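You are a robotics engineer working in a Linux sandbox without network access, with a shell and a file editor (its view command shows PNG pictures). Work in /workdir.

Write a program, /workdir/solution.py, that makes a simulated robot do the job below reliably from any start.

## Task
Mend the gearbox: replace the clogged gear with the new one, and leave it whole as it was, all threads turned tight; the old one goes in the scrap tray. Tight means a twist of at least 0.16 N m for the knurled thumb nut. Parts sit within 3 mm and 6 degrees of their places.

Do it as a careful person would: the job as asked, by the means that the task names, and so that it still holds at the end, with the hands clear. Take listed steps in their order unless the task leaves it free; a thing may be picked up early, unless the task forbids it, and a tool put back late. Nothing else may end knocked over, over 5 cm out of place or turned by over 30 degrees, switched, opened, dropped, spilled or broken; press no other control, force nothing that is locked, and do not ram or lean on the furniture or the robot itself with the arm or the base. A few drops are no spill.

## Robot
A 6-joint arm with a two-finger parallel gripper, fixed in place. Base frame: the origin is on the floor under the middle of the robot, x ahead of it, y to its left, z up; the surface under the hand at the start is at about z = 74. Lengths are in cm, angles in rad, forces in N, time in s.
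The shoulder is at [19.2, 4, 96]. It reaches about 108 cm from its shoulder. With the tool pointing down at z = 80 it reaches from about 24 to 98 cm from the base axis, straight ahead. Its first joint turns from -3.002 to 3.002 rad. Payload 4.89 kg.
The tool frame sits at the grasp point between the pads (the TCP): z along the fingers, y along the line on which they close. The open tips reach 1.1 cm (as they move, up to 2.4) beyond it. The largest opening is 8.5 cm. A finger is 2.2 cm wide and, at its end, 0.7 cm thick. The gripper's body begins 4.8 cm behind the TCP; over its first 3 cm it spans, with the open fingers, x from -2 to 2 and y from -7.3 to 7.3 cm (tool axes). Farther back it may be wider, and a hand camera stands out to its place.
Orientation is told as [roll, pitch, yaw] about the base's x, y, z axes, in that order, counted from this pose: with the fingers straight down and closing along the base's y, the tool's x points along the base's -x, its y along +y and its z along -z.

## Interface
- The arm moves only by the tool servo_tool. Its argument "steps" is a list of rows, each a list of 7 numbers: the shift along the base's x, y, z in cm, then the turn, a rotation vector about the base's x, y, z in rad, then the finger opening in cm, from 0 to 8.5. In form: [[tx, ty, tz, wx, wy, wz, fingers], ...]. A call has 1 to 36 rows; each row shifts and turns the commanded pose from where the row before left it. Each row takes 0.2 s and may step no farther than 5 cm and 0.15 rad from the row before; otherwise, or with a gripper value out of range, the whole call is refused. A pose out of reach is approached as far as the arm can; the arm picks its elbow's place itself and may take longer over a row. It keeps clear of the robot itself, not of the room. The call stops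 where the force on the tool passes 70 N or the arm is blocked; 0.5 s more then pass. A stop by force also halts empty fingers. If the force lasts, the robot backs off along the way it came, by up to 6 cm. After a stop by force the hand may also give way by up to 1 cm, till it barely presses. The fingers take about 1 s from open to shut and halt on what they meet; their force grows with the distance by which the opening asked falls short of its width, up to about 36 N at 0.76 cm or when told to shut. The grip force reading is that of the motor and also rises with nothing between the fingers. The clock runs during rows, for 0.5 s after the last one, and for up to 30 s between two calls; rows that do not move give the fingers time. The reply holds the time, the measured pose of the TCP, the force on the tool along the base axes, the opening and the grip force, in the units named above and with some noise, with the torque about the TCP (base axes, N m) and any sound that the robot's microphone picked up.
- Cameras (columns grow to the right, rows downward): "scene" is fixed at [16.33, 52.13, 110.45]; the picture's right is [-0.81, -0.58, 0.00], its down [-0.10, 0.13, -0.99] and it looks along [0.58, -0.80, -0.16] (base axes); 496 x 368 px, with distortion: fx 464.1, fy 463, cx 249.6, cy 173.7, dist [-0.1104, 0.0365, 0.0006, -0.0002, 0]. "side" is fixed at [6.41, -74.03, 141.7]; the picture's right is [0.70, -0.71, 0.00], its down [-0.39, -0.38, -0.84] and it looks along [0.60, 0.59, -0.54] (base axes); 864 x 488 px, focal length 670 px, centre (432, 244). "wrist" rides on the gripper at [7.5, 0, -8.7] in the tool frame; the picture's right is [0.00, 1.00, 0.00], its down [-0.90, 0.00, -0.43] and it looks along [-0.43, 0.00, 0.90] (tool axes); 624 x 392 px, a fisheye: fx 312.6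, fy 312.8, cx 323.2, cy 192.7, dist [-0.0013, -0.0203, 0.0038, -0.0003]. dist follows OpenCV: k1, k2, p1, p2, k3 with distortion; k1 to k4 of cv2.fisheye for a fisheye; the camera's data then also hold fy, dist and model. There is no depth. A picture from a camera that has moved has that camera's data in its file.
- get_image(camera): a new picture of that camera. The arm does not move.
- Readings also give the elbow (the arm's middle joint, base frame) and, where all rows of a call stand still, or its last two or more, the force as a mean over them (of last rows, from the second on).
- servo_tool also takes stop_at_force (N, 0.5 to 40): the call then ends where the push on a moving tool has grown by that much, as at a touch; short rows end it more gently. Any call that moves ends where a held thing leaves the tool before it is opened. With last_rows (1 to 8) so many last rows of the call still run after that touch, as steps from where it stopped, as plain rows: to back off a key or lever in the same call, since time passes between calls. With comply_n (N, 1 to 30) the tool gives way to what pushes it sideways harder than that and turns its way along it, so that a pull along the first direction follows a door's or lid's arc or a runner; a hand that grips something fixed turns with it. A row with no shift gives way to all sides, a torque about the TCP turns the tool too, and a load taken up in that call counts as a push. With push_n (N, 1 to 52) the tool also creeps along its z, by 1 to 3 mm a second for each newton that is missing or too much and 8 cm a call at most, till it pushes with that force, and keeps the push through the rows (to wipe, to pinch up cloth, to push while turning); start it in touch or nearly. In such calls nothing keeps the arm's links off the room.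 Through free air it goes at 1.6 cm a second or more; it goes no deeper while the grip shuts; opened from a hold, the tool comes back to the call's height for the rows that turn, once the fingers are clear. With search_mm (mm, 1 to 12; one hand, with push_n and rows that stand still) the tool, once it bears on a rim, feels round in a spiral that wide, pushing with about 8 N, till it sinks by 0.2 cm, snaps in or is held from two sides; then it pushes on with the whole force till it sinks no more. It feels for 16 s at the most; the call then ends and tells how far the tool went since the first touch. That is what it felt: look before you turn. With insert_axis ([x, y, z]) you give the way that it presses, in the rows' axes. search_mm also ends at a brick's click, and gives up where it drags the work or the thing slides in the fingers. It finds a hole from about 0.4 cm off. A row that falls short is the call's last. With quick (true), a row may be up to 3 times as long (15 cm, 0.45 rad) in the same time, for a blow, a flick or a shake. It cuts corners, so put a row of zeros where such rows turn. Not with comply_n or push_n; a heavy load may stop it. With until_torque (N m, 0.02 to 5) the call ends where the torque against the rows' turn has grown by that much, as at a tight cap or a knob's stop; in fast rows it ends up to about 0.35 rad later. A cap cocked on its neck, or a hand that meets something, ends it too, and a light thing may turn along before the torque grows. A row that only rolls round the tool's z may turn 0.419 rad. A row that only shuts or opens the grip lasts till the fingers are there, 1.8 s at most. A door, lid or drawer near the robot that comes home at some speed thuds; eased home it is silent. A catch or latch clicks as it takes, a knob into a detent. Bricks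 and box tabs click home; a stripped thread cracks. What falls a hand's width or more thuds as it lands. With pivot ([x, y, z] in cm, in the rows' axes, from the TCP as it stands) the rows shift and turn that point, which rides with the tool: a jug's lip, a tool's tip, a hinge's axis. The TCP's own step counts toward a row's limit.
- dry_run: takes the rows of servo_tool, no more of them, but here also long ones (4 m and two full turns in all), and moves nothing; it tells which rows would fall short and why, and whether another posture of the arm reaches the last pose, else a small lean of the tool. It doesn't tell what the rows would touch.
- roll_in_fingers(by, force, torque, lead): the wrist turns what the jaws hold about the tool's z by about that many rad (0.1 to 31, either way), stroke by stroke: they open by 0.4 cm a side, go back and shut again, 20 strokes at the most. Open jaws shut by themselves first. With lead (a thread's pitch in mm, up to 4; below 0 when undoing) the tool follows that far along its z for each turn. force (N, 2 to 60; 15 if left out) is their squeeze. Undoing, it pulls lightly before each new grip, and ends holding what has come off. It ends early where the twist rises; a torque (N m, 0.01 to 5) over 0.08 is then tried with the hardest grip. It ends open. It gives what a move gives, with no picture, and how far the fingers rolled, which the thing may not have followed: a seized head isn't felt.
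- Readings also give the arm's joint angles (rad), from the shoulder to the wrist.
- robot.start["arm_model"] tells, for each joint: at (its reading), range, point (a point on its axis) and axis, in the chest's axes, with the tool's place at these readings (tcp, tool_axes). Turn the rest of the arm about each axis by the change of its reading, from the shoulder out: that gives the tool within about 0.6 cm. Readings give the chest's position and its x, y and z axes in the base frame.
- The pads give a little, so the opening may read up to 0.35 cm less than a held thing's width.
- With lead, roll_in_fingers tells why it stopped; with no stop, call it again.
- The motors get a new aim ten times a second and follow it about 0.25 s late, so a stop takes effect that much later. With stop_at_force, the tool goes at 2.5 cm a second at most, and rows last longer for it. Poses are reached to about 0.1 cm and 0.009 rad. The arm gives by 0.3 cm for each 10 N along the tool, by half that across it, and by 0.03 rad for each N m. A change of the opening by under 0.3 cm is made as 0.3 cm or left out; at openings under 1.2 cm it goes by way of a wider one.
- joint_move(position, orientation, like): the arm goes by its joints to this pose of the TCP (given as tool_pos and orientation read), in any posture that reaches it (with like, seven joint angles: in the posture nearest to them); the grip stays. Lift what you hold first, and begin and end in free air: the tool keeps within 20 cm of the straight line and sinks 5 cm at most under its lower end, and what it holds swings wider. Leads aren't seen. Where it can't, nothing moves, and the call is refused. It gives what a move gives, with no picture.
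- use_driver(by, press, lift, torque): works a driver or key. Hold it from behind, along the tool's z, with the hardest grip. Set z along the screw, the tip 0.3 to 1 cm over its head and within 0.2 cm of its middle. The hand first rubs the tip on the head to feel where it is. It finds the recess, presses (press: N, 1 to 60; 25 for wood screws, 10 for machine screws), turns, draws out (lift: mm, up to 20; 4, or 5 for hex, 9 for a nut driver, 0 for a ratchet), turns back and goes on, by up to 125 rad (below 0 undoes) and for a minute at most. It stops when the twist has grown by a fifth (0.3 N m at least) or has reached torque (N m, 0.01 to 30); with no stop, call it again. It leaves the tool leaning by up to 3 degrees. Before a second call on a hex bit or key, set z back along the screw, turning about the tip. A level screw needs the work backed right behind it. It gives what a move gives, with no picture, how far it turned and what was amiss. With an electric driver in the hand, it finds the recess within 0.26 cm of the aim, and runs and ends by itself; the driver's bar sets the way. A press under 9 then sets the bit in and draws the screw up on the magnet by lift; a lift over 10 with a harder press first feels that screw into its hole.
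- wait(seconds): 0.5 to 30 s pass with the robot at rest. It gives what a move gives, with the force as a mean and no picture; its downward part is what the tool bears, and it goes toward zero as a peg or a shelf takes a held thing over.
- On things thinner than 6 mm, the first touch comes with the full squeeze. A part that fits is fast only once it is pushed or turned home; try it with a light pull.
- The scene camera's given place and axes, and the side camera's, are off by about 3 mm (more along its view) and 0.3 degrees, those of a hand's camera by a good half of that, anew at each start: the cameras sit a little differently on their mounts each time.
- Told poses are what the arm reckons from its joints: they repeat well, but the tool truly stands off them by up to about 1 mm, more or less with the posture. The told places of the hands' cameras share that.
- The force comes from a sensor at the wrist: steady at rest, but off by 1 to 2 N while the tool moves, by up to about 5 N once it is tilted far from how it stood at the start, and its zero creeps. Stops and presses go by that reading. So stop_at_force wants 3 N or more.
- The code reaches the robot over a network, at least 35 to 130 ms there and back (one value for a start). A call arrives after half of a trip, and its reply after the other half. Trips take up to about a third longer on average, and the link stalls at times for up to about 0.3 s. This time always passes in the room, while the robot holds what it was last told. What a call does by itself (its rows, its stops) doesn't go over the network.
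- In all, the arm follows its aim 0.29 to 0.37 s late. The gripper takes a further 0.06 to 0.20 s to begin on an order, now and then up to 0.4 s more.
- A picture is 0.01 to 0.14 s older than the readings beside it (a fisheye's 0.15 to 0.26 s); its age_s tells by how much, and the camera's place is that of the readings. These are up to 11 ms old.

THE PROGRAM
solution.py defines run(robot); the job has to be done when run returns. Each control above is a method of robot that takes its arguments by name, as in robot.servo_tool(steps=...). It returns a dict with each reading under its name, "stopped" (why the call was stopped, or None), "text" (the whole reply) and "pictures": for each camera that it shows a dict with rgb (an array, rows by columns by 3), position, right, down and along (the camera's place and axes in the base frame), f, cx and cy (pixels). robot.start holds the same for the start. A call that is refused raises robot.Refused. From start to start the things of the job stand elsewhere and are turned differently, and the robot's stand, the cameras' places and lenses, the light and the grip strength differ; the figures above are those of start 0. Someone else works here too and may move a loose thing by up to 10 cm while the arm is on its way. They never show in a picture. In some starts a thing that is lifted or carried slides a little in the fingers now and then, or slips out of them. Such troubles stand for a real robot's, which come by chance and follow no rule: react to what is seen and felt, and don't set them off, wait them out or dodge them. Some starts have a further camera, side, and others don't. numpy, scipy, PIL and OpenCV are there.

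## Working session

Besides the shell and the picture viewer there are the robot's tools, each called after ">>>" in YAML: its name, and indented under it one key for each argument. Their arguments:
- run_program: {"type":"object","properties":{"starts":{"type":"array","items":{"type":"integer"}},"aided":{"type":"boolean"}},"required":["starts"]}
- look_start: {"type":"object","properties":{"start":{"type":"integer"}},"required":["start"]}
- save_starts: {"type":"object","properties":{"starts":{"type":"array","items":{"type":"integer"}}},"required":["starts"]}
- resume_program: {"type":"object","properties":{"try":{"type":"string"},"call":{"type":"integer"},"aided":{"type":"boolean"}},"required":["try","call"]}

Start 0 reads:
time: 0.0
tool_pos: [31.79, -38.55, 111.6]
orientation: [0.0, 0.0, 0.0]
contact_force: [0.0, 0.0, 0.0]
ft_torque: [0.0, 0.0, 0.0]
gripper_width: 8.51
gripper_force: 0.0
joint angles: [-1.274, -0.112, 0.0, 1.745, 1.634, 1.571, -1.274]
elbow: [5.3, 4.7, 138.18]
chest position: [-0.0, -0.01, 96.01]
chest axes: [[1.0, 0.0, 0.0], [0.0, 1.0, 0.0], [0.0, 0.0, 1.0]]
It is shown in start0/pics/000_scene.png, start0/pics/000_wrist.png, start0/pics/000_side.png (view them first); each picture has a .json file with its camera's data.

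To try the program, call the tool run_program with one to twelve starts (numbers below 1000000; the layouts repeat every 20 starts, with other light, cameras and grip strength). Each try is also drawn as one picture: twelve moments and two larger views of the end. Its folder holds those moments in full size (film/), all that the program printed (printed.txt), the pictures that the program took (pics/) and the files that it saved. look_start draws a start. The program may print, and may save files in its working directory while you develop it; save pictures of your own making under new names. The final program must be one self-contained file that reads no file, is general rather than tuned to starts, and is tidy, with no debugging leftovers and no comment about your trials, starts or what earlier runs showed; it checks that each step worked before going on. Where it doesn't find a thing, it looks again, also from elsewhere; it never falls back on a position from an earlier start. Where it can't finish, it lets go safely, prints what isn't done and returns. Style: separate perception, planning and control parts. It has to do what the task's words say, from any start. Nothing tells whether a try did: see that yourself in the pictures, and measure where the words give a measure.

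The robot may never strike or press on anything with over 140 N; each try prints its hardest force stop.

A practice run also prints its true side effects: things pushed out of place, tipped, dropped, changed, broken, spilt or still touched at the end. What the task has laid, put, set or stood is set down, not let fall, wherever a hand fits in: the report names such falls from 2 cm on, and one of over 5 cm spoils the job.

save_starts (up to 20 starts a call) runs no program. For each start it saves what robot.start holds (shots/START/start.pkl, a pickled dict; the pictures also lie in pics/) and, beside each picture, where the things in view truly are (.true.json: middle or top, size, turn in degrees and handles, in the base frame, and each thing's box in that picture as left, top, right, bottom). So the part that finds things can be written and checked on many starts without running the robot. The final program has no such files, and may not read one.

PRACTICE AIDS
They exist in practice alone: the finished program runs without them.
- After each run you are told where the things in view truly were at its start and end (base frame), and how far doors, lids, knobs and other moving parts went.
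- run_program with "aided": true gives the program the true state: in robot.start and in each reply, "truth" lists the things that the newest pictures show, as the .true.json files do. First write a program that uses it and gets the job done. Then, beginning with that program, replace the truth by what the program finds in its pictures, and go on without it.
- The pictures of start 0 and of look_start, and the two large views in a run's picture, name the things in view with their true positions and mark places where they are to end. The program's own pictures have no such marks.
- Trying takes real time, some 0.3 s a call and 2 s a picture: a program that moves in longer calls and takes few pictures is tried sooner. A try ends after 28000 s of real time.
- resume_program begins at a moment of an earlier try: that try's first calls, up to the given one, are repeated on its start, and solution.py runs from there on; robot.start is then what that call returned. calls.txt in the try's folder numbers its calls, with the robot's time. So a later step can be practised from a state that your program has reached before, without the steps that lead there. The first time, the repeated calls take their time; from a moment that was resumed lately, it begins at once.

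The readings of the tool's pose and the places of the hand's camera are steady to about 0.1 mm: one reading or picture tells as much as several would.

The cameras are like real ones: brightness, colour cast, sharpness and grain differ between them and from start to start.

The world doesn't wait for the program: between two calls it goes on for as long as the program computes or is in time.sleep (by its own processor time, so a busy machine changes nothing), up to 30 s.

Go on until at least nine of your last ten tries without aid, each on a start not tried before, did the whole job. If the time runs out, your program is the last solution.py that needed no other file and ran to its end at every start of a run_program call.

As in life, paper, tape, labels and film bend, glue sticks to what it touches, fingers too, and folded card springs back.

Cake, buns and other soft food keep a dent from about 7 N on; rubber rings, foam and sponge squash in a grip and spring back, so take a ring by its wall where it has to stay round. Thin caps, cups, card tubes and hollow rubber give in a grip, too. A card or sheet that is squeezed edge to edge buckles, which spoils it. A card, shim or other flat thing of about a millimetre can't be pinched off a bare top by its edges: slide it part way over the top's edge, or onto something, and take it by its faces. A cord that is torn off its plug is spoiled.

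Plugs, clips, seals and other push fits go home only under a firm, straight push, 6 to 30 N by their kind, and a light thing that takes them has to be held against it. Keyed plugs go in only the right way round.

```bash
cd /workdir; ls -laR . | head -50; cat start0/pics/*.json; nproc; free -g; python3 -c "import cv2, numpy, scipy; print(cv2.__version__, numpy.__version__, scipy.__version__)"
```

```text
.:
total 16
drwxr-xr-x  4 agent agent 4096 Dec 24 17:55 .
drwxr-xr-x 22 root  root  4096 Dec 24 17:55 ..
drwxr-xr-x  2 agent agent 4096 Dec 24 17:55 pics
drwxr-xr-x  3 agent agent 4096 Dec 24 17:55 start0

./pics:
total 8
drwxr-xr-x 2 agent agent 4096 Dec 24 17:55 .
drwxr-xr-x 4 agent agent 4096 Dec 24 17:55 ..

./start0:
total 12
drwxr-xr-x 3 agent agent 4096 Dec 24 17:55 .
drwxr-xr-x 4 agent agent 4096 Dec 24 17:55 ..
drwxr-xr-x 2 agent agent 4096 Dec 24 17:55 pics

./start0/pics:
total 1208
drwxr-xr-x 2 agent agent   4096 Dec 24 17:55 .
drwxr-xr-x 3 agent agent   4096 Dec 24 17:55 ..
-rw-r--r-- 1 agent agent    275 Jan  1  1970 000_scene.json
-rw-r--r-- 1 agent agent 301829 Jan  1  1970 000_scene.png
-rw-r--r-- 1 agent agent    195 Jan  1  1970 000_side.json
-rw-r--r-- 1 agent agent 641599 Jan  1  1970 000_side.png
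-rw-r--r-- 1 agent agent    269 Jan  1  1970 000_wrist.json
-rw-r--r-- 1 agent agent 267395 Jan  1  1970 000_wrist.png
{"position": [16.33, 52.13, 110.45], "right": [-0.8124, -0.5831, 0.0], "down": [-0.0959, 0.1336, -0.9864], "along": [0.5752, -0.8013, -0.1644], "f": 464.1, "cx": 249.6, "cy": 173.7, "fy": 463.0, "dist": [-0.1104, 0.0365, 0.0006, -0.0002, 0], "model": "radial", "age_s": 0.09}{"position": [6.41, -74.03, 141.7], "right": [0.7004, -0.7137, 0.0], "down": [-0.3866, -0.3795, -0.8405], "along": [0.5999, 0.5888, -0.5417], "f": 670.4, "cx": 432.0, "cy": 244.0, "age_s": 0.072}{"position": [24.28, -38.54, 120.33], "right": [0.0, 1.0, 0.0008], "down": [0.9023, -0.0004, 0.4311], "along": [0.4311, 0.0007, -0.9023], "f": 312.6, "cx": 323.2, "cy": 192.7, "fy": 312.8, "dist": [-0.0013, -0.0203, 0.0038, -0.0003], "model": "fisheye", "age_s": 0.205}2
               total        used        free      shared  buff/cache   available
Mem:               3           0           3           0           0           3
Swap:              0           0           0
4.12.0 2.3.5 1.16.1
```

View /workdir/start0/pics/000_scene.png

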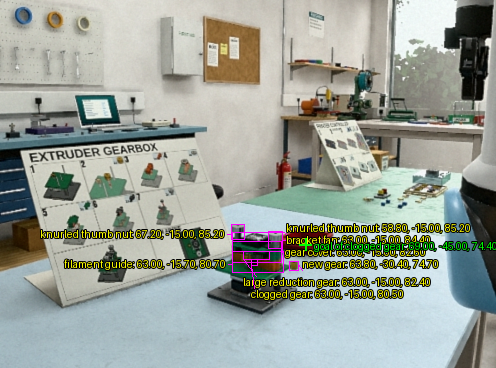

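View /workdir/start0/pics/000_wrist.png

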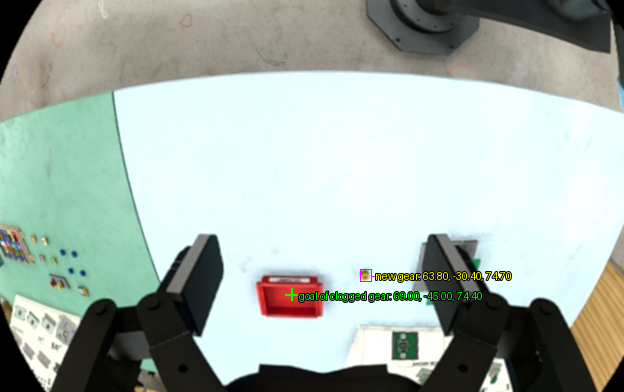

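View /workdir/start0/pics/000_side.png

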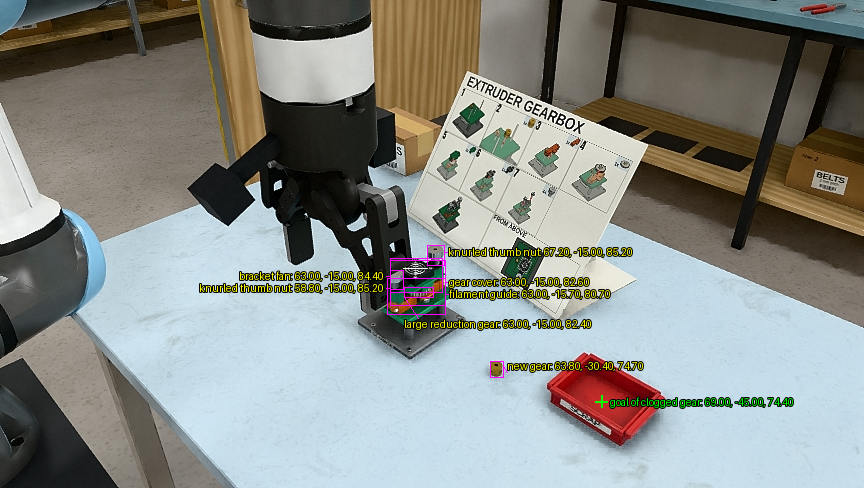

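>>> save_starts:
  starts: [0,1,2,3,4,5,6,7,8,9,10,11,12,13,14,15,16,17,18,19]

```text
shots/0: start.pkl, pics/000_scene.true.json, pics/000_wrist.true.json, pics/000_side.true.json
shots/1: start.pkl, pics/000_scene.true.json, pics/000_wrist.true.json, pics/000_side.true.json
shots/2: start.pkl, pics/000_scene.true.json, pics/000_wrist.true.json, pics/000_side.true.json
shots/3: start.pkl, pics/000_scene.true.json, pics/000_wrist.true.json, pics/000_side.true.json
shots/4: start.pkl, pics/000_scene.true.json, pics/000_wrist.true.json, pics/000_side.true.json
shots/5: start.pkl, pics/000_scene.true.json, pics/000_wrist.true.json, pics/000_side.true.json
shots/6: start.pkl, pics/000_scene.true.json, pics/000_wrist.true.json, pics/000_side.true.json
shots/7: start.pkl, pics/000_scene.true.json, pics/000_wrist.true.json, pics/000_side.true.json
shots/8: start.pkl, pics/000_scene.true.json, pics/000_wrist.true.json, pics/000_side.true.json
shots/9: start.pkl, pics/000_scene.true.json, pics/000_wrist.true.json, pics/000_side.true.json
shots/10: start.pkl, pics/000_scene.true.json, pics/000_wrist.true.json, pics/000_side.true.json
shots/11: start.pkl, pics/000_scene.true.json, pics/000_wrist.true.json, pics/000_side.true.json
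shots/12: start.pkl, pics/000_scene.true.json, pics/000_wrist.true.json, pics/000_side.true.json
shots/13: start.pkl, pics/000_scene.true.json, pics/000_wrist.true.json, pics/000_side.true.json
shots/14: start.pkl, pics/000_scene.true.json, pics/000_wrist.true.json, pics/000_side.true.json
shots/15: start.pkl, pics/000_scene.true.json, pics/000_wrist.true.json, pics/000_side.true.json
shots/16: start.pkl, pics/000_scene.true.json, pics/000_wrist.true.json, pics/000_side.true.json
shots/17: start.pkl, pics/000_scene.true.json, pics/000_wrist.true.json, pics/000_side.true.json
shots/18: start.pkl, pics/000_scene.true.json, pics/000_wrist.true.json, pics/000_side.true.json
shots/19: start.pkl, pics/000_scene.true.json, pics/000_wrist.true.json, pics/000_side.true.json
```

>>> look_start:
  start: 1

```text
time: 0.0
tool_pos: [25.79, -40.62, 103.99]
orientation: [0.002, 0.002, 0.002]
contact_force: [0.0, 0.0, 0.0]
ft_torque: [0.0, 0.0, 0.0]
gripper_width: 8.53
gripper_force: 0.1
joint angles: [-1.419, -0.11, 0.0, 1.941, 1.827, 1.573, -1.421]
elbow: [6.01, 4.72, 138.2]
chest position: [0.01, 0.0, 96.0]
chest axes: [[1.0, 0.0, 0.0], [0.0, 1.0, 0.0], [0.0, 0.0, 1.0]]
pictures: runs/002_start1/pics/000_scene.png, runs/002_start1/pics/000_wrist.png, runs/002_start1/pics/000_side.png
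```

```bash
cd /workdir; ls shots/0 shots/0/pics; for f in shots/0/pics/*.true.json; do echo $f; cat $f; echo; done; python3 -c "
import pickle
s=pickle.load(open('shots/0/start.pkl','rb'))
for k,v in s.items():
    if k!='pictures': print(k, v)
for k,v in s['pictures'].items():
    print(k, {a:(b if a!='rgb' else b.shape) for a,b in v.items()})
"
```

```text
shots/0:
pics
start.pkl

shots/0/pics:
000_scene.json
000_scene.png
000_scene.true.json
000_side.json
000_side.png
000_side.true.json
000_wrist.json
000_wrist.png
000_wrist.true.json
shots/0/pics/000_scene.true.json
{"time_s": 0.0, "things": [{"name": "new gear", "centre": [63.8, -30.4, 74.7], "size": [1.8, 1.8, 1.4], "yaw": 106.0, "tilt": 0, "foot_top_z": [74.0, 75.4], "box": [289, 261, 298, 270]}, {"name": "filament guide", "centre": [63.0, -15.7, 80.7], "size": [4.3, 10.0, 1.8], "yaw": -90.0, "tilt": 0, "foot_top_z": [79.8, 81.5], "box": [232, 251, 283, 272]}, {"name": "large reduction gear", "centre": [63.0, -15.0, 82.4], "size": [5.1, 5.1, 1.8], "yaw": -90.0, "tilt": 0, "foot_top_z": [81.5, 83.3], "box": [243, 251, 269, 259]}, {"name": "gear cover", "centre": [63.0, -15.0, 82.6], "size": [5.4, 10.0, 2.2], "yaw": -90.0, "tilt": 0, "foot_top_z": [81.5, 83.7], "box": [232, 241, 281, 262]}, {"name": "bracket fan", "centre": [63.0, -15.0, 84.4], "size": [4.0, 10.6, 1.4], "yaw": -90.0, "tilt": 0, "foot_top_z": [83.7, 85.1], "box": [232, 232, 282, 251]}, {"name": "knurled thumb nut", "centre": [58.8, -15.0, 85.2], "size": [2.4, 2.4, 2.5], "yaw": -90.0, "tilt": 0, "foot_top_z": [84.0, 86.5], "box": [268, 231, 282, 248]}, {"name": "knurled thumb nut", "centre": [67.2, -15.0, 85.2], "size": [2.4, 2.4, 2.5], "yaw": -90.0, "tilt": 0, "foot_top_z": [84.0, 86.5], "box": [231, 224, 244, 239]}, {"name": "clogged gear", "centre":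 [63.0, -15.0, 80.5], "size": [1.8, 1.8, 1.4], "yaw": -90.0, "tilt": 0, "foot_top_z": [79.8, 81.2], "box": [251, 259, 257, 265]}, {"name": "scrap tray", "top": [69.0, -45.0, 74.4], "size": [9.4, 7.4], "yaw": -90.0}]}
shots/0/pics/000_side.true.json
{"time_s": 0.0, "things": [{"name": "new gear", "centre": [63.8, -30.4, 74.7], "size": [1.8, 1.8, 1.4], "yaw": 106.0, "tilt": 0, "foot_top_z": [74.0, 75.4], "box": [490, 361, 503, 377]}, {"name": "filament guide", "centre": [63.0, -15.7, 80.7], "size": [4.3, 10.0, 1.8], "yaw": -90.0, "tilt": 0, "foot_top_z": [79.8, 81.5], "box": [387, 278, 445, 314]}, {"name": "large reduction gear", "centre": [63.0, -15.0, 82.4], "size": [5.1, 5.1, 1.8], "yaw": -90.0, "tilt": 0, "foot_top_z": [81.5, 83.3], "box": [404, 287, 433, 297]}, {"name": "gear cover", "centre": [63.0, -15.0, 82.6], "size": [5.4, 10.0, 2.2], "yaw": -90.0, "tilt": 0, "foot_top_z": [81.5, 83.7], "box": [390, 260, 445, 305]}, {"name": "bracket fan", "centre": [63.0, -15.0, 84.4], "size": [4.0, 10.6, 1.4], "yaw": -90.0, "tilt": 0, "foot_top_z": [83.7, 85.1], "box": [390, 258, 442, 292]}, {"name": "knurled thumb nut", "centre": [58.8, -15.0, 85.2], "size": [2.4, 2.4, 2.5], "yaw": -90.0, "tilt": 0, "foot_top_z": [84.0, 86.5], "box": [390, 270, 403, 289]}, {"name": "knurled thumb nut", "centre": [67.2, -15.0, 85.2], "size": [2.4, 2.4, 2.5], "yaw": -90.0, "tilt": 0, "foot_top_z": [84.0, 86.5], "box": [427, 245, 444, 265]}, {"name": "clogged gear", "centre": [63.0, -15.0, 80.5], "size": [1.8, 1.8, 1.4], "yaw": -90.0, "tilt": 0, "foot_top_z": [79.8, 81.2]}, {"name": "scrap tray", "top": [69.0, -45.0, 74.4], "size": [9.4, 7.4], "yaw": -90.0}]}
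shots/0/pics/000_wrist.true.json
{"time_s": 0.0, "things": [{"name": "new gear", "centre": [63.8, -30.4, 74.7], "size": [1.8, 1.8, 1.4], "yaw": 106.0, "tilt": 0, "foot_top_z": [74.0, 75.4], "box": [360, 269, 371, 281]}, {"name": "filament guide", "centre": [63.0, -15.7, 80.7], "size": [4.3, 10.0, 1.8], "yaw": -90.0, "tilt": 0, "foot_top_z": [79.8, 81.5]}, {"name": "large reduction gear", "centre": [63.0, -15.0, 82.4], "size": [5.1, 5.1, 1.8], "yaw": -90.0, "tilt": 0, "foot_top_z": [81.5, 83.3]}, {"name": "gear cover", "centre": [63.0, -15.0, 82.6], "size": [5.4, 10.0, 2.2], "yaw": -90.0, "tilt": 0, "foot_top_z": [81.5, 83.7]}, {"name": "bracket fan", "centre": [63.0, -15.0, 84.4], "size": [4.0, 10.6, 1.4], "yaw": -90.0, "tilt": 0, "foot_top_z": [83.7, 85.1]}, {"name": "knurled thumb nut", "centre": [58.8, -15.0, 85.2], "size": [2.4, 2.4, 2.5], "yaw": -90.0, "tilt": 0, "foot_top_z": [84.0, 86.5]}, {"name": "knurled thumb nut", "centre": [67.2, -15.0, 85.2], "size": [2.4, 2.4, 2.5], "yaw": -90.0, "tilt": 0, "foot_top_z": [84.0, 86.5]}, {"name": "clogged gear", "centre": [63.0, -15.0, 80.5], "size": [1.8, 1.8, 1.4], "yaw": -90.0, "tilt": 0, "foot_top_z": [79.8, 81.2]}, {"name": "scrap tray", "top": [69.0, -45.0, 74.4], "size": [9.4, 7.4], "yaw": -90.0}]}
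stopped None
text time: 0.0
tool_pos: [31.79, -38.55, 111.6]
orientation: [0.0, 0.0, 0.0]
contact_force: [0.0, 0.0, 0.0]
ft_torque: [0.0, 0.0, 0.0]
gripper_width: 8.51
gripper_force: 0.0
joint angles: [-1.274, -0.112, 0.0, 1.745, 1.634, 1.571, -1.274]
elbow: [5.3, 4.7, 138.18]
chest position: [-0.0, -0.01, 96.01]
chest axes: [[1.0, 0.0, 0.0], [0.0, 1.0, 0.0], [0.0, 0.0, 1.0]]
time 0.0
tool_pos [31.79, -38.55, 111.6]
orientation [0.0, 0.0, 0.0]
contact_force [0.0, 0.0, 0.0]
ft_torque [0.0, 0.0, 0.0]
gripper_width 8.51
gripper_force 0.0
joint angles [-1.274, -0.112, 0.0, 1.745, 1.634, 1.571, -1.274]
elbow [5.3, 4.7, 138.18]
chest position [-0.0, -0.01, 96.01]
chest axes [[1.0, 0.0, 0.0], [0.0, 1.0, 0.0], [0.0, 0.0, 1.0]]
arm_model {'at': [-1.27409, -0.11153, 0.0, 1.74446, 1.63293, 1.5708, -1.27426], 'range': [[-2.96706, 2.96706], [-1.65806, 1.95477], [0.0, 0.0], [0.03491, 2.86234], [-1.15192, 4.76475], [-2.96706, 2.96706], [-3.05433, 3.05433]], 'point': [[6.0, 0.0, 0.0], [19.2, 4.04, 0.0], [19.2, 4.04, 0.0], [5.29, 4.73, 42.24], [16.73, -32.68, 39.8], [28.87, -28.97, 39.8], [31.8, -38.53, 29.8]], 'axis': [[0.0, 0.0, 1.0], [0.9563, 0.2924, 0.0], [0.0, 0.0, 0.0], [0.9563, 0.2924, 0.0], [-0.9563, -0.2924, 0.0], [-0.2924, 0.9563, 0.0], [0.0, 0.0, -1.0]], 'slides': [False, False, False, False, False, False, False], 'tcp': [31.8, -38.53, 15.6], 'tool_axes': [[-1.0, -0.0001, 0.0], [-0.0001, 1.0, 0.0], [0.0, 0.0, -1.0]]}
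scene {'position': array([ 16.33,  52.13, 110.45]), 'right': array([-0.8124, -0.5831,  0.    ]), 'down': array([-0.0959,  0.1336, -0.9864]), 'along': array([ 0.5752, -0.8013, -0.1644]), 'f': 464.1, 'cx': 249.6, 'cy': 173.7, 'fy': 463.0, 'dist': array([-0.1104,  0.0365,  0.0006, -0.0002,  0.    ]), 'model': 'radial', 'age_s': 0.09, 'rgb': (368, 496, 3)}
wrist {'position': array([ 24.28, -38.54, 120.33]), 'right': array([0.e+00, 1.e+00, 8.e-04]), 'down': array([ 9.023e-01, -4.000e-04,  4.311e-01]), 'along': array([ 4.311e-01,  7.000e-04, -9.023e-01]), 'f': 312.6, 'cx': 323.2, 'cy': 192.7, 'fy': 312.8, 'dist': array([-0.0013, -0.0203,  0.0038, -0.0003]), 'model': 'fisheye', 'age_s': 0.205, 'rgb': (392, 624, 3)}
side {'position': array([  6.41, -74.03, 141.7 ]), 'right': array([ 0.7004, -0.7137,  0.    ]), 'down': array([-0.3866, -0.3795, -0.8405]), 'along': array([ 0.5999,  0.5888, -0.5417]), 'f': 670.4, 'cx': 432.0, 'cy': 244.0, 'age_s': 0.072, 'rgb': (488, 864, 3)}
```

View /workdir/runs/002_start1/pics/000_side.png

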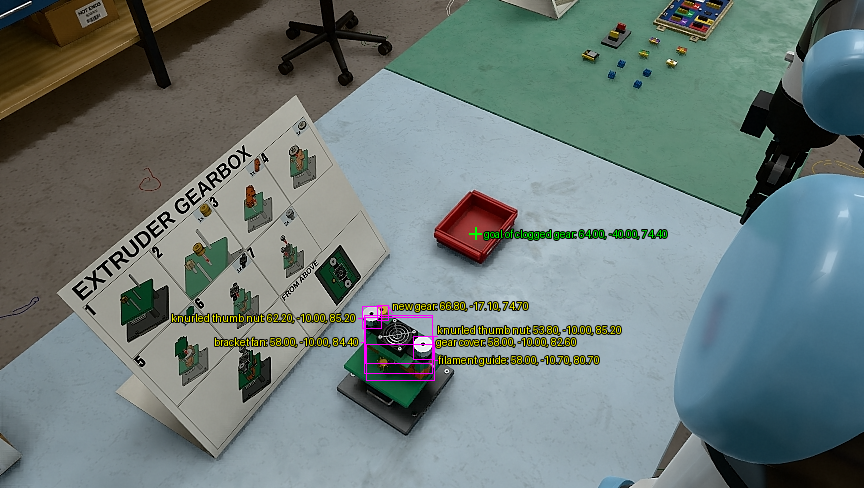

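```bash
cd /workdir; cat > tab.py <<'E'
import json,glob,pickle
for s in range(20):
    st=pickle.load(open(f'shots/{s}/start.pkl','rb'))
    th={}
    for f in sorted(glob.glob(f'shots/{s}/pics/*.true.json')):
        for t in json.load(open(f))['things']:
            th[(t['name'],tuple(t.get('centre',t.get('top'))))]=t
    print('==',s,st['tool_pos'],st['orientation'],list(st['pictures']),st['chest position'] if 'chest position' in st else st.get('chest_position'))
    for k,t in th.items():
        print('   ',k,t['size'],t['yaw'],t.get('foot_top_z'))
    w=st['pictures']['wrist']; print('    wrist',w['rgb'].shape,w['f'],w['model'] if 'model' in w else None, w['position'])
    w=st['pictures']['scene']; print('    scene',w['rgb'].shape,w['f'],w.get('model'), w['position'])
E
python3 tab.py
```

```text
== 0 [31.79, -38.55, 111.6] [0.0, 0.0, 0.0] ['scene', 'wrist', 'side'] [-0.0, -0.01, 96.01]
    ('new gear', (63.8, -30.4, 74.7)) [1.8, 1.8, 1.4] 106.0 [74.0, 75.4]
    ('filament guide', (63.0, -15.7, 80.7)) [4.3, 10.0, 1.8] -90.0 [79.8, 81.5]
    ('large reduction gear', (63.0, -15.0, 82.4)) [5.1, 5.1, 1.8] -90.0 [81.5, 83.3]
    ('gear cover', (63.0, -15.0, 82.6)) [5.4, 10.0, 2.2] -90.0 [81.5, 83.7]
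    ('bracket fan', (63.0, -15.0, 84.4)) [4.0, 10.6, 1.4] -90.0 [83.7, 85.1]
    ('knurled thumb nut', (58.8, -15.0, 85.2)) [2.4, 2.4, 2.5] -90.0 [84.0, 86.5]
    ('knurled thumb nut', (67.2, -15.0, 85.2)) [2.4, 2.4, 2.5] -90.0 [84.0, 86.5]
    ('clogged gear', (63.0, -15.0, 80.5)) [1.8, 1.8, 1.4] -90.0 [79.8, 81.2]
    ('scrap tray', (69.0, -45.0, 74.4)) [9.4, 7.4] -90.0 None
    wrist (392, 624, 3) 312.6 fisheye [ 24.28 -38.54 120.33]
    scene (368, 496, 3) 464.1 radial [ 16.33  52.13 110.45]
== 1 [25.79, -40.62, 103.99] [0.002, 0.002, 0.002] ['scene', 'wrist', 'side'] [0.01, 0.0, 96.0]
    ('new gear', (66.8, -17.1, 74.7)) [1.8, 1.8, 1.4] -135.0 [74.0, 75.4]
    ('filament guide', (58.0, -10.7, 80.7)) [4.3, 10.0, 1.8] -90.0 [79.8, 81.5]
    ('large reduction gear', (58.0, -10.0, 82.4)) [5.1, 5.1, 1.8] -90.0 [81.5, 83.3]
    ('gear cover', (58.0, -10.0, 82.6)) [5.4, 10.0, 2.2] -90.0 [81.5, 83.7]
    ('bracket fan', (58.0, -10.0, 84.4)) [4.0, 10.6, 1.4] -90.0 [83.7, 85.1]
    ('knurled thumb nut', (53.8, -10.0, 85.2)) [2.4, 2.4, 2.5] -90.0 [84.0, 86.5]
    ('knurled thumb nut', (62.2, -10.0, 85.2)) [2.4, 2.4, 2.5] -90.0 [84.0, 86.5]
    ('scrap tray', (64.0, -40.0, 74.4)) [9.4, 7.4] -90.0 None
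    wrist (392, 624, 3) 312.6 fisheye [ 18.3  -40.66 112.71]
    scene (368, 496, 3) 461.7 radial [  8.78 -88.02 115.6 ]
== 2 [55.85, -32.72, 111.36] [-0.002, -0.002, 0.002] ['scene', 'wrist', 'side'] [-0.01, -0.01, 95.98]
    ('new gear', (79.8, -3.4, 74.7)) [1.8, 1.8, 1.4] 88.0 [74.0, 75.4]
    ('filament guide', (63.0, -10.7, 80.7)) [4.3, 10.0, 1.8] -90.0 [79.8, 81.5]
    ('large reduction gear', (63.0, -10.0, 82.4)) [5.1, 5.1, 1.8] -90.0 [81.5, 83.3]
    ('gear cover', (63.0, -10.0, 82.6)) [5.4, 10.0, 2.2] -90.0 [81.5, 83.7]
    ('bracket fan', (63.0, -10.0, 84.4)) [4.0, 10.6, 1.4] -90.0 [83.7, 85.1]
    ('knurled thumb nut', (58.8, -10.0, 85.2)) [2.4, 2.4, 2.5] -90.0 [84.0, 86.5]
    ('knurled thumb nut', (67.2, -10.0, 85.2)) [2.4, 2.4, 2.5] -90.0 [84.0, 86.5]
    ('scrap tray', (69.0, -40.0, 74.4)) [9.4, 7.4] -90.0 None
    ('scrap tray', (69.0, -40.0, 75.5)) [12.8, 9.0, 3.0] -90.0 [74.0, 77.0]
    wrist (392, 624, 3) 312.6 fisheye [ 48.33 -32.75 120.1 ]
    scene (368, 496, 3) 464.1 radial [ 12.84 -86.15 110.79]
== 3 [27.59, -48.02, 113.52] [0.002, 0.0, 0.0] ['scene', 'wrist', 'side'] [0.01, 0.02, 95.99]
    ('new gear', (62.0, -40.8, 74.7)) [1.8, 1.8, 1.4] -75.0 [74.0, 75.4]
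    ('filament guide', (53.0, -20.7, 80.7)) [4.3, 10.0, 1.8] -90.0 [79.8, 81.5]
    ('large reduction gear', (53.0, -20.0, 82.4)) [5.1, 5.1, 1.8] -90.0 [81.5, 83.3]
    ('gear cover', (53.0, -20.0, 82.6)) [5.4, 10.0, 2.2] -90.0 [81.5, 83.7]
    ('bracket fan', (53.0, -20.0, 84.4)) [4.0, 10.6, 1.4] -90.0 [83.7, 85.1]
    ('knurled thumb nut', (48.8, -20.0, 85.2)) [2.4, 2.4, 2.5] -90.0 [84.0, 86.5]
    ('knurled thumb nut', (57.2, -20.0, 85.2)) [2.4, 2.4, 2.5] -90.0 [84.0, 86.5]
    ('scrap tray', (59.0, -50.0, 74.4)) [9.4, 7.4] -90.0 None
    wrist (392, 624, 3) 312.6 fisheye [ 20.08 -48.02 122.26]
    scene (368, 496, 3) 464.1 radial [-14.79 -79.05 112.03]
== 4 [36.74, -52.26, 108.57] [0.0, 0.0, 0.0] ['scene', 'wrist', 'side'] [-0.01, 0.01, 96.01]
    ('new gear', (65.8, -13.9, 74.7)) [1.8, 1.8, 1.4] 37.0 [74.0, 75.4]
    ('filament guide', (68.0, -25.7, 80.7)) [4.3, 10.0, 1.8] -90.0 [79.8, 81.5]
    ('large reduction gear', (68.0, -25.0, 82.4)) [5.1, 5.1, 1.8] -90.0 [81.5, 83.3]
    ('gear cover', (68.0, -25.0, 82.6)) [5.4, 10.0, 2.2] -90.0 [81.5, 83.7]
    ('bracket fan', (68.0, -25.0, 84.4)) [4.0, 10.6, 1.4] -90.0 [83.7, 85.1]
    ('knurled thumb nut', (63.8, -25.0, 85.2)) [2.4, 2.4, 2.5] -90.0 [84.0, 86.5]
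    ('knurled thumb nut', (72.2, -25.0, 85.2)) [2.4, 2.4, 2.5] -90.0 [84.0, 86.5]
    ('clogged gear', (68.0, -25.0, 80.5)) [1.8, 1.8, 1.4] -90.0 [79.8, 81.2]
    ('scrap tray', (74.0, -55.0, 74.4)) [9.4, 7.4] -90.0 None
    wrist (392, 624, 3) 312.6 fisheye [ 29.24 -52.26 117.3 ]
    scene (368, 496, 3) 459.7 radial [ 20.39  33.64 114.65]
== 5 [51.66, -36.99, 108.89] [-0.002, 0.0, 0.002] ['scene', 'wrist', 'side'] [-0.0, -0.0, 96.02]
    ('new gear', (61.5, -27.2, 74.7)) [1.8, 1.8, 1.4] 172.0 [74.0, 75.4]
    ('filament guide', (63.0, -15.7, 80.7)) [4.3, 10.0, 1.8] -90.0 [79.8, 81.5]
    ('large reduction gear', (63.0, -15.0, 82.4)) [5.1, 5.1, 1.8] -90.0 [81.5, 83.3]
    ('gear cover', (63.0, -15.0, 82.6)) [5.4, 10.0, 2.2] -90.0 [81.5, 83.7]
    ('bracket fan', (63.0, -15.0, 84.4)) [4.0, 10.6, 1.4] -90.0 [83.7, 85.1]
    ('knurled thumb nut', (58.8, -15.0, 85.2)) [2.4, 2.4, 2.5] -90.0 [84.0, 86.5]
    ('knurled thumb nut', (67.2, -15.0, 85.2)) [2.4, 2.4, 2.5] -90.0 [84.0, 86.5]
    ('clogged gear', (63.0, -15.0, 80.5)) [1.8, 1.8, 1.4] -90.0 [79.8, 81.2]
    ('scrap tray', (69.0, -45.0, 74.4)) [9.4, 7.4] -90.0 None
    ('scrap tray', (69.0, -45.0, 75.5)) [12.8, 9.0, 3.0] -90.0 [74.0, 77.0]
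    wrist (392, 624, 3) 312.6 fisheye [ 44.14 -36.98 117.6 ]
    scene (368, 496, 3) 464.1 radial [ 20.89  76.25 124.34]
== 6 [37.3, 23.22, 106.94] [0.002, -0.003, 0.002] ['scene', 'wrist', 'side'] [0.01, -0.01, 96.0]
    ('new gear', (55.5, -0.1, 74.7)) [1.8, 1.8, 1.4] 24.0 [74.0, 75.4]
    ('filament guide', (58.0, -10.7, 80.7)) [4.3, 10.0, 1.8] -90.0 [79.8, 81.5]
    ('large reduction gear', (58.0, -10.0, 82.4)) [5.1, 5.1, 1.8] -90.0 [81.5, 83.3]
    ('gear cover', (58.0, -10.0, 82.6)) [5.4, 10.0, 2.2] -90.0 [81.5, 83.7]
    ('bracket fan', (58.0, -10.0, 84.4)) [4.0, 10.6, 1.4] -90.0 [83.7, 85.1]
    ('knurled thumb nut', (53.8, -10.0, 85.2)) [2.4, 2.4, 2.5] -90.0 [84.0, 86.5]
    ('knurled thumb nut', (62.2, -10.0, 85.2)) [2.4, 2.4, 2.5] -90.0 [84.0, 86.5]
    ('clogged gear', (58.0, -10.0, 80.5)) [1.8, 1.8, 1.4] -90.0 [79.8, 81.2]
    ('scrap tray', (64.0, -40.0, 74.4)) [9.4, 7.4] -90.0 None
    wrist (392, 624, 3) 312.6 fisheye [ 29.72  23.21 115.64]
    scene (368, 496, 3) 464.1 radial [  5.33  56.65 108.47]
== 7 [54.53, 12.86, 105.35] [0.0, 0.0, 0.0] ['scene', 'wrist', 'side'] [0.0, 0.01, 96.02]
    ('new gear', (69.7, -16.3, 74.7)) [1.8, 1.8, 1.4] 134.0 [74.0, 75.4]
    ('filament guide', (73.0, -5.7, 80.7)) [4.3, 10.0, 1.8] -90.0 [79.8, 81.5]
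    ('large reduction gear', (73.0, -5.0, 82.4)) [5.1, 5.1, 1.8] -90.0 [81.5, 83.3]
    ('gear cover', (73.0, -5.0, 82.6)) [5.4, 10.0, 2.2] -90.0 [81.5, 83.7]
    ('bracket fan', (73.0, -5.0, 84.4)) [4.0, 10.6, 1.4] -90.0 [83.7, 85.1]
    ('knurled thumb nut', (68.8, -5.0, 85.2)) [2.4, 2.4, 2.5] -90.0 [84.0, 86.5]
    ('knurled thumb nut', (77.2, -5.0, 85.2)) [2.4, 2.4, 2.5] -90.0 [84.0, 86.5]
    ('scrap tray', (79.0, -35.0, 74.4)) [9.4, 7.4] -90.0 None
    wrist (392, 624, 3) 312.6 fisheye [ 47.02  12.88 114.14]
    scene (368, 496, 3) 383.2 radial [ 59.82 -87.44 123.35]
== 8 [49.57, 33.17, 108.16] [0.0, 0.0, 0.0] ['scene', 'wrist', 'side'] [0.02, -0.0, 96.0]
    ('new gear', (56.9, 8.2, 74.7)) [1.8, 1.8, 1.4] 126.0 [74.0, 75.4]
    ('filament guide', (63.0, -5.7, 80.7)) [4.3, 10.0, 1.8] -90.0 [79.8, 81.5]
    ('large reduction gear', (63.0, -5.0, 82.4)) [5.1, 5.1, 1.8] -90.0 [81.5, 83.3]
    ('gear cover', (63.0, -5.0, 82.6)) [5.4, 10.0, 2.2] -90.0 [81.5, 83.7]
    ('bracket fan', (63.0, -5.0, 84.4)) [4.0, 10.6, 1.4] -90.0 [83.7, 85.1]
    ('knurled thumb nut', (58.8, -5.0, 85.2)) [2.4, 2.4, 2.5] -90.0 [84.0, 86.5]
    ('knurled thumb nut', (67.2, -5.0, 85.2)) [2.4, 2.4, 2.5] -90.0 [84.0, 86.5]
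    ('clogged gear', (63.0, -5.0, 80.5)) [1.8, 1.8, 1.4] -90.0 [79.8, 81.2]
    ('scrap tray', (69.0, -35.0, 74.4)) [9.4, 7.4] -90.0 None
    wrist (392, 624, 3) 312.6 fisheye [ 42.08  33.17 116.89]
    scene (368, 496, 3) 464.1 radial [ 31.81  78.45 111.7 ]
== 9 [58.44, 0.21, 104.81] [0.0, 0.0, 0.0] ['scene', 'wrist', 'side'] [0.01, 0.0, 96.0]
    ('new gear', (45.0, -9.5, 74.7)) [1.8, 1.8, 1.4] 93.0 [74.0, 75.4]
    ('filament guide', (63.0, -15.7, 80.7)) [4.3, 10.0, 1.8] -90.0 [79.8, 81.5]
    ('large reduction gear', (63.0, -15.0, 82.4)) [5.1, 5.1, 1.8] -90.0 [81.5, 83.3]
    ('gear cover', (63.0, -15.0, 82.6)) [5.4, 10.0, 2.2] -90.0 [81.5, 83.7]
    ('bracket fan', (63.0, -15.0, 84.4)) [4.0, 10.6, 1.4] -90.0 [83.7, 85.1]
    ('knurled thumb nut', (58.8, -15.0, 85.2)) [2.4, 2.4, 2.5] -90.0 [84.0, 86.5]
    ('knurled thumb nut', (67.2, -15.0, 85.2)) [2.4, 2.4, 2.5] -90.0 [84.0, 86.5]
    ('scrap tray', (69.0, -45.0, 74.4)) [9.4, 7.4] -90.0 None
    wrist (392, 624, 3) 312.6 fisheye [ 50.94   0.2  113.55]
    scene (368, 496, 3) 464.1 radial [ -9.11  71.89 127.63]
== 10 [46.49, 25.34, 109.35] [0.002, -0.002, 0.002] ['scene', 'wrist', 'side'] [0.01, -0.01, 96.01]
    ('new gear', (83.9, -23.7, 74.7)) [1.8, 1.8, 1.4] 71.0 [74.0, 75.4]
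    ('filament guide', (73.0, -15.7, 80.7)) [4.3, 10.0, 1.8] -90.0 [79.8, 81.5]
    ('large reduction gear', (73.0, -15.0, 82.4)) [5.1, 5.1, 1.8] -90.0 [81.5, 83.3]
    ('gear cover', (73.0, -15.0, 82.6)) [5.4, 10.0, 2.2] -90.0 [81.5, 83.7]
    ('bracket fan', (73.0, -15.0, 84.4)) [4.0, 10.6, 1.4] -90.0 [83.7, 85.1]
    ('knurled thumb nut', (68.8, -15.0, 85.2)) [2.4, 2.4, 2.5] -90.0 [84.0, 86.5]
    ('knurled thumb nut', (77.2, -15.0, 85.2)) [2.4, 2.4, 2.5] -90.0 [84.0, 86.5]
    ('scrap tray', (79.0, -45.0, 74.4)) [9.4, 7.4] -90.0 None
    wrist (392, 624, 3) 312.6 fisheye [ 38.97  25.33 118.07]
    scene (368, 496, 3) 387.9 radial [ 58.   -98.38 124.74]
== 11 [51.24, 12.15, 112.99] [0.0, 0.002, 0.0] ['scene', 'wrist', 'side'] [-0.0, 0.0, 96.0]
    ('new gear', (52.4, -34.7, 74.7)) [1.8, 1.8, 1.4] -173.0 [74.0, 75.4]
    ('filament guide', (58.0, -20.7, 80.7)) [4.3, 10.0, 1.8] -90.0 [79.8, 81.5]
    ('large reduction gear', (58.0, -20.0, 82.4)) [5.1, 5.1, 1.8] -90.0 [81.5, 83.3]
    ('gear cover', (58.0, -20.0, 82.6)) [5.4, 10.0, 2.2] -90.0 [81.5, 83.7]
    ('bracket fan', (58.0, -20.0, 84.4)) [4.0, 10.6, 1.4] -90.0 [83.7, 85.1]
    ('knurled thumb nut', (53.8, -20.0, 85.2)) [2.4, 2.4, 2.5] -90.0 [84.0, 86.5]
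    ('knurled thumb nut', (62.2, -20.0, 85.2)) [2.4, 2.4, 2.5] -90.0 [84.0, 86.5]
    ('clogged gear', (58.0, -20.0, 80.5)) [1.8, 1.8, 1.4] -90.0 [79.8, 81.2]
    ('scrap tray', (64.0, -50.0, 74.4)) [9.4, 7.4] -90.0 None
    wrist (392, 624, 3) 312.6 fisheye [ 43.75  12.15 121.73]
    scene (368, 496, 3) 464.1 radial [  1.71  41.05 109.54]
== 12 [55.8, 0.49, 105.09] [0.0, 0.0, 0.0] ['scene', 'wrist', 'side'] [-0.01, 0.0, 96.0]
    ('new gear', (74.3, -33.7, 74.7)) [1.8, 1.8, 1.4] -27.0 [74.0, 75.4]
    ('filament guide', (68.0, -25.7, 80.7)) [4.3, 10.0, 1.8] -90.0 [79.8, 81.5]
    ('large reduction gear', (68.0, -25.0, 82.4)) [5.1, 5.1, 1.8] -90.0 [81.5, 83.3]
    ('gear cover', (68.0, -25.0, 82.6)) [5.4, 10.0, 2.2] -90.0 [81.5, 83.7]
    ('bracket fan', (68.0, -25.0, 84.4)) [4.0, 10.6, 1.4] -90.0 [83.7, 85.1]
    ('knurled thumb nut', (63.8, -25.0, 85.2)) [2.4, 2.4, 2.5] -90.0 [84.0, 86.5]
    ('knurled thumb nut', (72.2, -25.0, 85.2)) [2.4, 2.4, 2.5] -90.0 [84.0, 86.5]
    ('scrap tray', (74.0, -55.0, 74.4)) [9.4, 7.4] -90.0 None
    wrist (392, 624, 3) 312.6 fisheye [ 48.3    0.49 113.81]
    scene (368, 496, 3) 450.2 radial [ 17.38 -98.99 111.91]
== 13 [61.97, 14.26, 107.32] [-0.002, -0.003, -0.002] ['scene', 'wrist', 'side'] [0.02, 0.0, 96.01]
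    ('new gear', (75.2, -14.2, 74.7)) [1.8, 1.8, 1.4] -58.0 [74.0, 75.4]
    ('filament guide', (68.0, -5.7, 80.7)) [4.3, 10.0, 1.8] -90.0 [79.8, 81.5]
    ('large reduction gear', (68.0, -5.0, 82.4)) [5.1, 5.1, 1.8] -90.0 [81.5, 83.3]
    ('gear cover', (68.0, -5.0, 82.6)) [5.4, 10.0, 2.2] -90.0 [81.5, 83.7]
    ('bracket fan', (68.0, -5.0, 84.4)) [4.0, 10.6, 1.4] -90.0 [83.7, 85.1]
    ('knurled thumb nut', (63.8, -5.0, 85.2)) [2.4, 2.4, 2.5] -90.0 [84.0, 86.5]
    ('knurled thumb nut', (72.2, -5.0, 85.2)) [2.4, 2.4, 2.5] -90.0 [84.0, 86.5]
    ('scrap tray', (74.0, -35.0, 74.4)) [9.4, 7.4] -90.0 None
    ('leaflet', (96.7, 0.2, 87.3)) [42.0, 19.3, 26.5] -83.0 [74.0, 100.5]
    wrist (392, 624, 3) 312.6 fisheye [ 54.38  14.28 116.02]
    scene (368, 496, 3) 464.1 radial [  26.19 -116.16  132.58]
== 14 [61.01, 8.46, 114.13] [0.0, 0.0, 0.0] ['scene', 'wrist', 'side'] [-0.0, -0.0, 95.99]
    ('new gear', (74.0, -28.2, 74.7)) [1.8, 1.8, 1.4] 74.0 [74.0, 75.4]
    ('filament guide', (68.0, -15.7, 80.7)) [4.3, 10.0, 1.8] -90.0 [79.8, 81.5]
    ('large reduction gear', (68.0, -15.0, 82.4)) [5.1, 5.1, 1.8] -90.0 [81.5, 83.3]
    ('gear cover', (68.0, -15.0, 82.6)) [5.4, 10.0, 2.2] -90.0 [81.5, 83.7]
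    ('bracket fan', (68.0, -15.0, 84.4)) [4.0, 10.6, 1.4] -90.0 [83.7, 85.1]
    ('knurled thumb nut', (63.8, -15.0, 85.2)) [2.4, 2.4, 2.5] -90.0 [84.0, 86.5]
    ('knurled thumb nut', (72.2, -15.0, 85.2)) [2.4, 2.4, 2.5] -90.0 [84.0, 86.5]
    ('scrap tray', (74.0, -45.0, 74.4)) [9.4, 7.4] -90.0 None
    wrist (392, 624, 3) 312.6 fisheye [ 53.53   8.46 122.91]
    scene (368, 496, 3) 386.0 radial [ 32.9  -87.83 122.2 ]
== 15 [53.17, 17.77, 113.66] [0.0, -0.001, -0.002] ['scene', 'wrist', 'side'] [0.0, 0.01, 96.0]
    ('new gear', (53.5, -18.3, 74.7)) [1.8, 1.8, 1.4] 106.0 [74.0, 75.4]
    ('filament guide', (63.0, -10.7, 80.7)) [4.3, 10.0, 1.8] -90.0 [79.8, 81.5]
    ('large reduction gear', (63.0, -10.0, 82.4)) [5.1, 5.1, 1.8] -90.0 [81.5, 83.3]
    ('gear cover', (63.0, -10.0, 82.6)) [5.4, 10.0, 2.2] -90.0 [81.5, 83.7]
    ('bracket fan', (63.0, -10.0, 84.4)) [4.0, 10.6, 1.4] -90.0 [83.7, 85.1]
    ('knurled thumb nut', (58.8, -10.0, 85.2)) [2.4, 2.4, 2.5] -90.0 [84.0, 86.5]
    ('knurled thumb nut', (67.2, -10.0, 85.2)) [2.4, 2.4, 2.5] -90.0 [84.0, 86.5]
    ('scrap tray', (69.0, -40.0, 74.4)) [9.4, 7.4] -90.0 None
    wrist (392, 624, 3) 312.6 fisheye [ 45.67  17.75 122.4 ]
    scene (368, 496, 3) 464.1 radial [  16.66 -116.9   140.9 ]
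== 16 [56.09, 0.02, 114.47] [0.0, 0.0, 0.0] ['scene', 'wrist', 'side'] [-0.0, 0.01, 95.99]
    ('new gear', (50.4, -9.3, 74.7)) [1.8, 1.8, 1.4] 155.0 [74.0, 75.4]
    ('filament guide', (63.0, -10.7, 80.7)) [4.3, 10.0, 1.8] -90.0 [79.8, 81.5]
    ('large reduction gear', (63.0, -10.0, 82.4)) [5.1, 5.1, 1.8] -90.0 [81.5, 83.3]
    ('gear cover', (63.0, -10.0, 82.6)) [5.4, 10.0, 2.2] -90.0 [81.5, 83.7]
    ('bracket fan', (63.0, -10.0, 84.4)) [4.0, 10.6, 1.4] -90.0 [83.7, 85.1]
    ('knurled thumb nut', (58.8, -10.0, 85.2)) [2.4, 2.4, 2.5] -90.0 [84.0, 86.5]
    ('knurled thumb nut', (67.2, -10.0, 85.2)) [2.4, 2.4, 2.5] -90.0 [84.0, 86.5]
    ('scrap tray', (69.0, -40.0, 74.4)) [9.4, 7.4] -90.0 None
    wrist (392, 624, 3) 312.6 fisheye [4.8570e+01 4.0000e-02 1.2322e+02]
    scene (368, 496, 3) 431.6 radial [ 27.92  51.51 126.86]
== 17 [49.29, -37.93, 113.45] [0.0, 0.0, -0.002] ['scene', 'wrist', 'side'] [0.01, 0.01, 95.99]
    ('new gear', (68.6, -26.6, 74.7)) [1.8, 1.8, 1.4] 35.0 [74.0, 75.4]
    ('filament guide', (73.0, -15.7, 80.7)) [4.3, 10.0, 1.8] -90.0 [79.8, 81.5]
    ('large reduction gear', (73.0, -15.0, 82.4)) [5.1, 5.1, 1.8] -90.0 [81.5, 83.3]
    ('gear cover', (73.0, -15.0, 82.6)) [5.4, 10.0, 2.2] -90.0 [81.5, 83.7]
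    ('bracket fan', (73.0, -15.0, 84.4)) [4.0, 10.6, 1.4] -90.0 [83.7, 85.1]
    ('knurled thumb nut', (68.8, -15.0, 85.2)) [2.4, 2.4, 2.5] -90.0 [84.0, 86.5]
    ('knurled thumb nut', (77.2, -15.0, 85.2)) [2.4, 2.4, 2.5] -90.0 [84.0, 86.5]
    ('scrap tray', (79.0, -45.0, 74.4)) [9.4, 7.4] -90.0 None
    wrist (392, 624, 3) 312.6 fisheye [ 41.78 -37.93 122.18]
    scene (368, 496, 3) 464.1 radial [  -0.52 -116.39  129.1 ]
== 18 [41.6, 25.39, 105.39] [0.0, 0.0, 0.0] ['scene', 'wrist', 'side'] [-0.0, 0.01, 96.0]
    ('new gear', (46.9, -11.5, 74.7)) [1.8, 1.8, 1.4] 15.0 [74.0, 75.4]
    ('filament guide', (63.0, -10.7, 80.7)) [4.3, 10.0, 1.8] -90.0 [79.8, 81.5]
    ('large reduction gear', (63.0, -10.0, 82.4)) [5.1, 5.1, 1.8] -90.0 [81.5, 83.3]
    ('gear cover', (63.0, -10.0, 82.6)) [5.4, 10.0, 2.2] -90.0 [81.5, 83.7]
    ('bracket fan', (63.0, -10.0, 84.4)) [4.0, 10.6, 1.4] -90.0 [83.7, 85.1]
    ('knurled thumb nut', (58.8, -10.0, 85.2)) [2.4, 2.4, 2.5] -90.0 [84.0, 86.5]
    ('knurled thumb nut', (67.2, -10.0, 85.2)) [2.4, 2.4, 2.5] -90.0 [84.0, 86.5]
    ('clogged gear', (63.0, -10.0, 80.5)) [1.8, 1.8, 1.4] -90.0 [79.8, 81.2]
    ('scrap tray', (69.0, -40.0, 74.4)) [9.4, 7.4] -90.0 None
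    wrist (392, 624, 3) 312.6 fisheye [ 34.07  25.41 114.11]
    scene (368, 496, 3) 464.1 radial [ 32.98  72.42 120.4 ]
== 19 [37.64, -31.42, 112.69] [0.0, 0.0, 0.0] ['scene', 'wrist', 'side'] [-0.0, 0.0, 96.0]
    ('new gear', (52.2, -17.1, 74.7)) [1.8, 1.8, 1.4] -123.0 [74.0, 75.4]
    ('filament guide', (63.0, -10.7, 80.7)) [4.3, 10.0, 1.8] -90.0 [79.8, 81.5]
    ('large reduction gear', (63.0, -10.0, 82.4)) [5.1, 5.1, 1.8] -90.0 [81.5, 83.3]
    ('gear cover', (63.0, -10.0, 82.6)) [5.4, 10.0, 2.2] -90.0 [81.5, 83.7]
    ('bracket fan', (63.0, -10.0, 84.4)) [4.0, 10.6, 1.4] -90.0 [83.7, 85.1]
    ('knurled thumb nut', (58.8, -10.0, 85.2)) [2.4, 2.4, 2.5] -90.0 [84.0, 86.5]
    ('knurled thumb nut', (67.2, -10.0, 85.2)) [2.4, 2.4, 2.5] -90.0 [84.0, 86.5]
    ('clogged gear', (63.0, -10.0, 80.5)) [1.8, 1.8, 1.4] -90.0 [79.8, 81.2]
    ('scrap tray', (69.0, -40.0, 74.4)) [9.4, 7.4] -90.0 None
    wrist (392, 624, 3) 312.6 fisheye [ 30.12 -31.4  121.43]
    scene (368, 496, 3) 460.4 radial [ 11.42  60.58 111.92]
```

```bash
cd /workdir; mkdir -p v; cat > crop1.py <<'E'
import json,glob,pickle,cv2,numpy as np
tiles=[]
for s in range(20):
    st=pickle.load(open(f'shots/{s}/start.pkl','rb'))
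    th=json.load(open(f'shots/{s}/pics/000_side.true.json'))['things']
    b=[t['box'] for t in th if 'box' in t and t['name'] in('gear cover','bracket fan','knurled thumb nut','filament guide')]
    if not b: continue
    b=np.array(b); cx=(b[:,0].min()+b[:,2].max())//2; cy=(b[:,1].min()+b[:,3].max())//2+15
    im=cv2.copyMakeBorder(st['pictures']['side']['rgb'][:,:,::-1],80,80,80,80,0)
    c=im[cy+80-65:cy+80+65,cx+80-65:cx+80+65]
    c=cv2.resize(c,(390,390),interpolation=cv2.INTER_CUBIC); cv2.putText(c,str(s),(5,20),0,.7,(0,0,255),2)
    tiles.append(c)
while len(tiles)%4: tiles.append(tiles[0]*0)
cv2.imwrite('v/a.png',np.vstack([np.hstack(tiles[i:i+4]) for i in range(0,len(tiles),4)]))
E
python3 crop1.py
```

```text
(no output)
```

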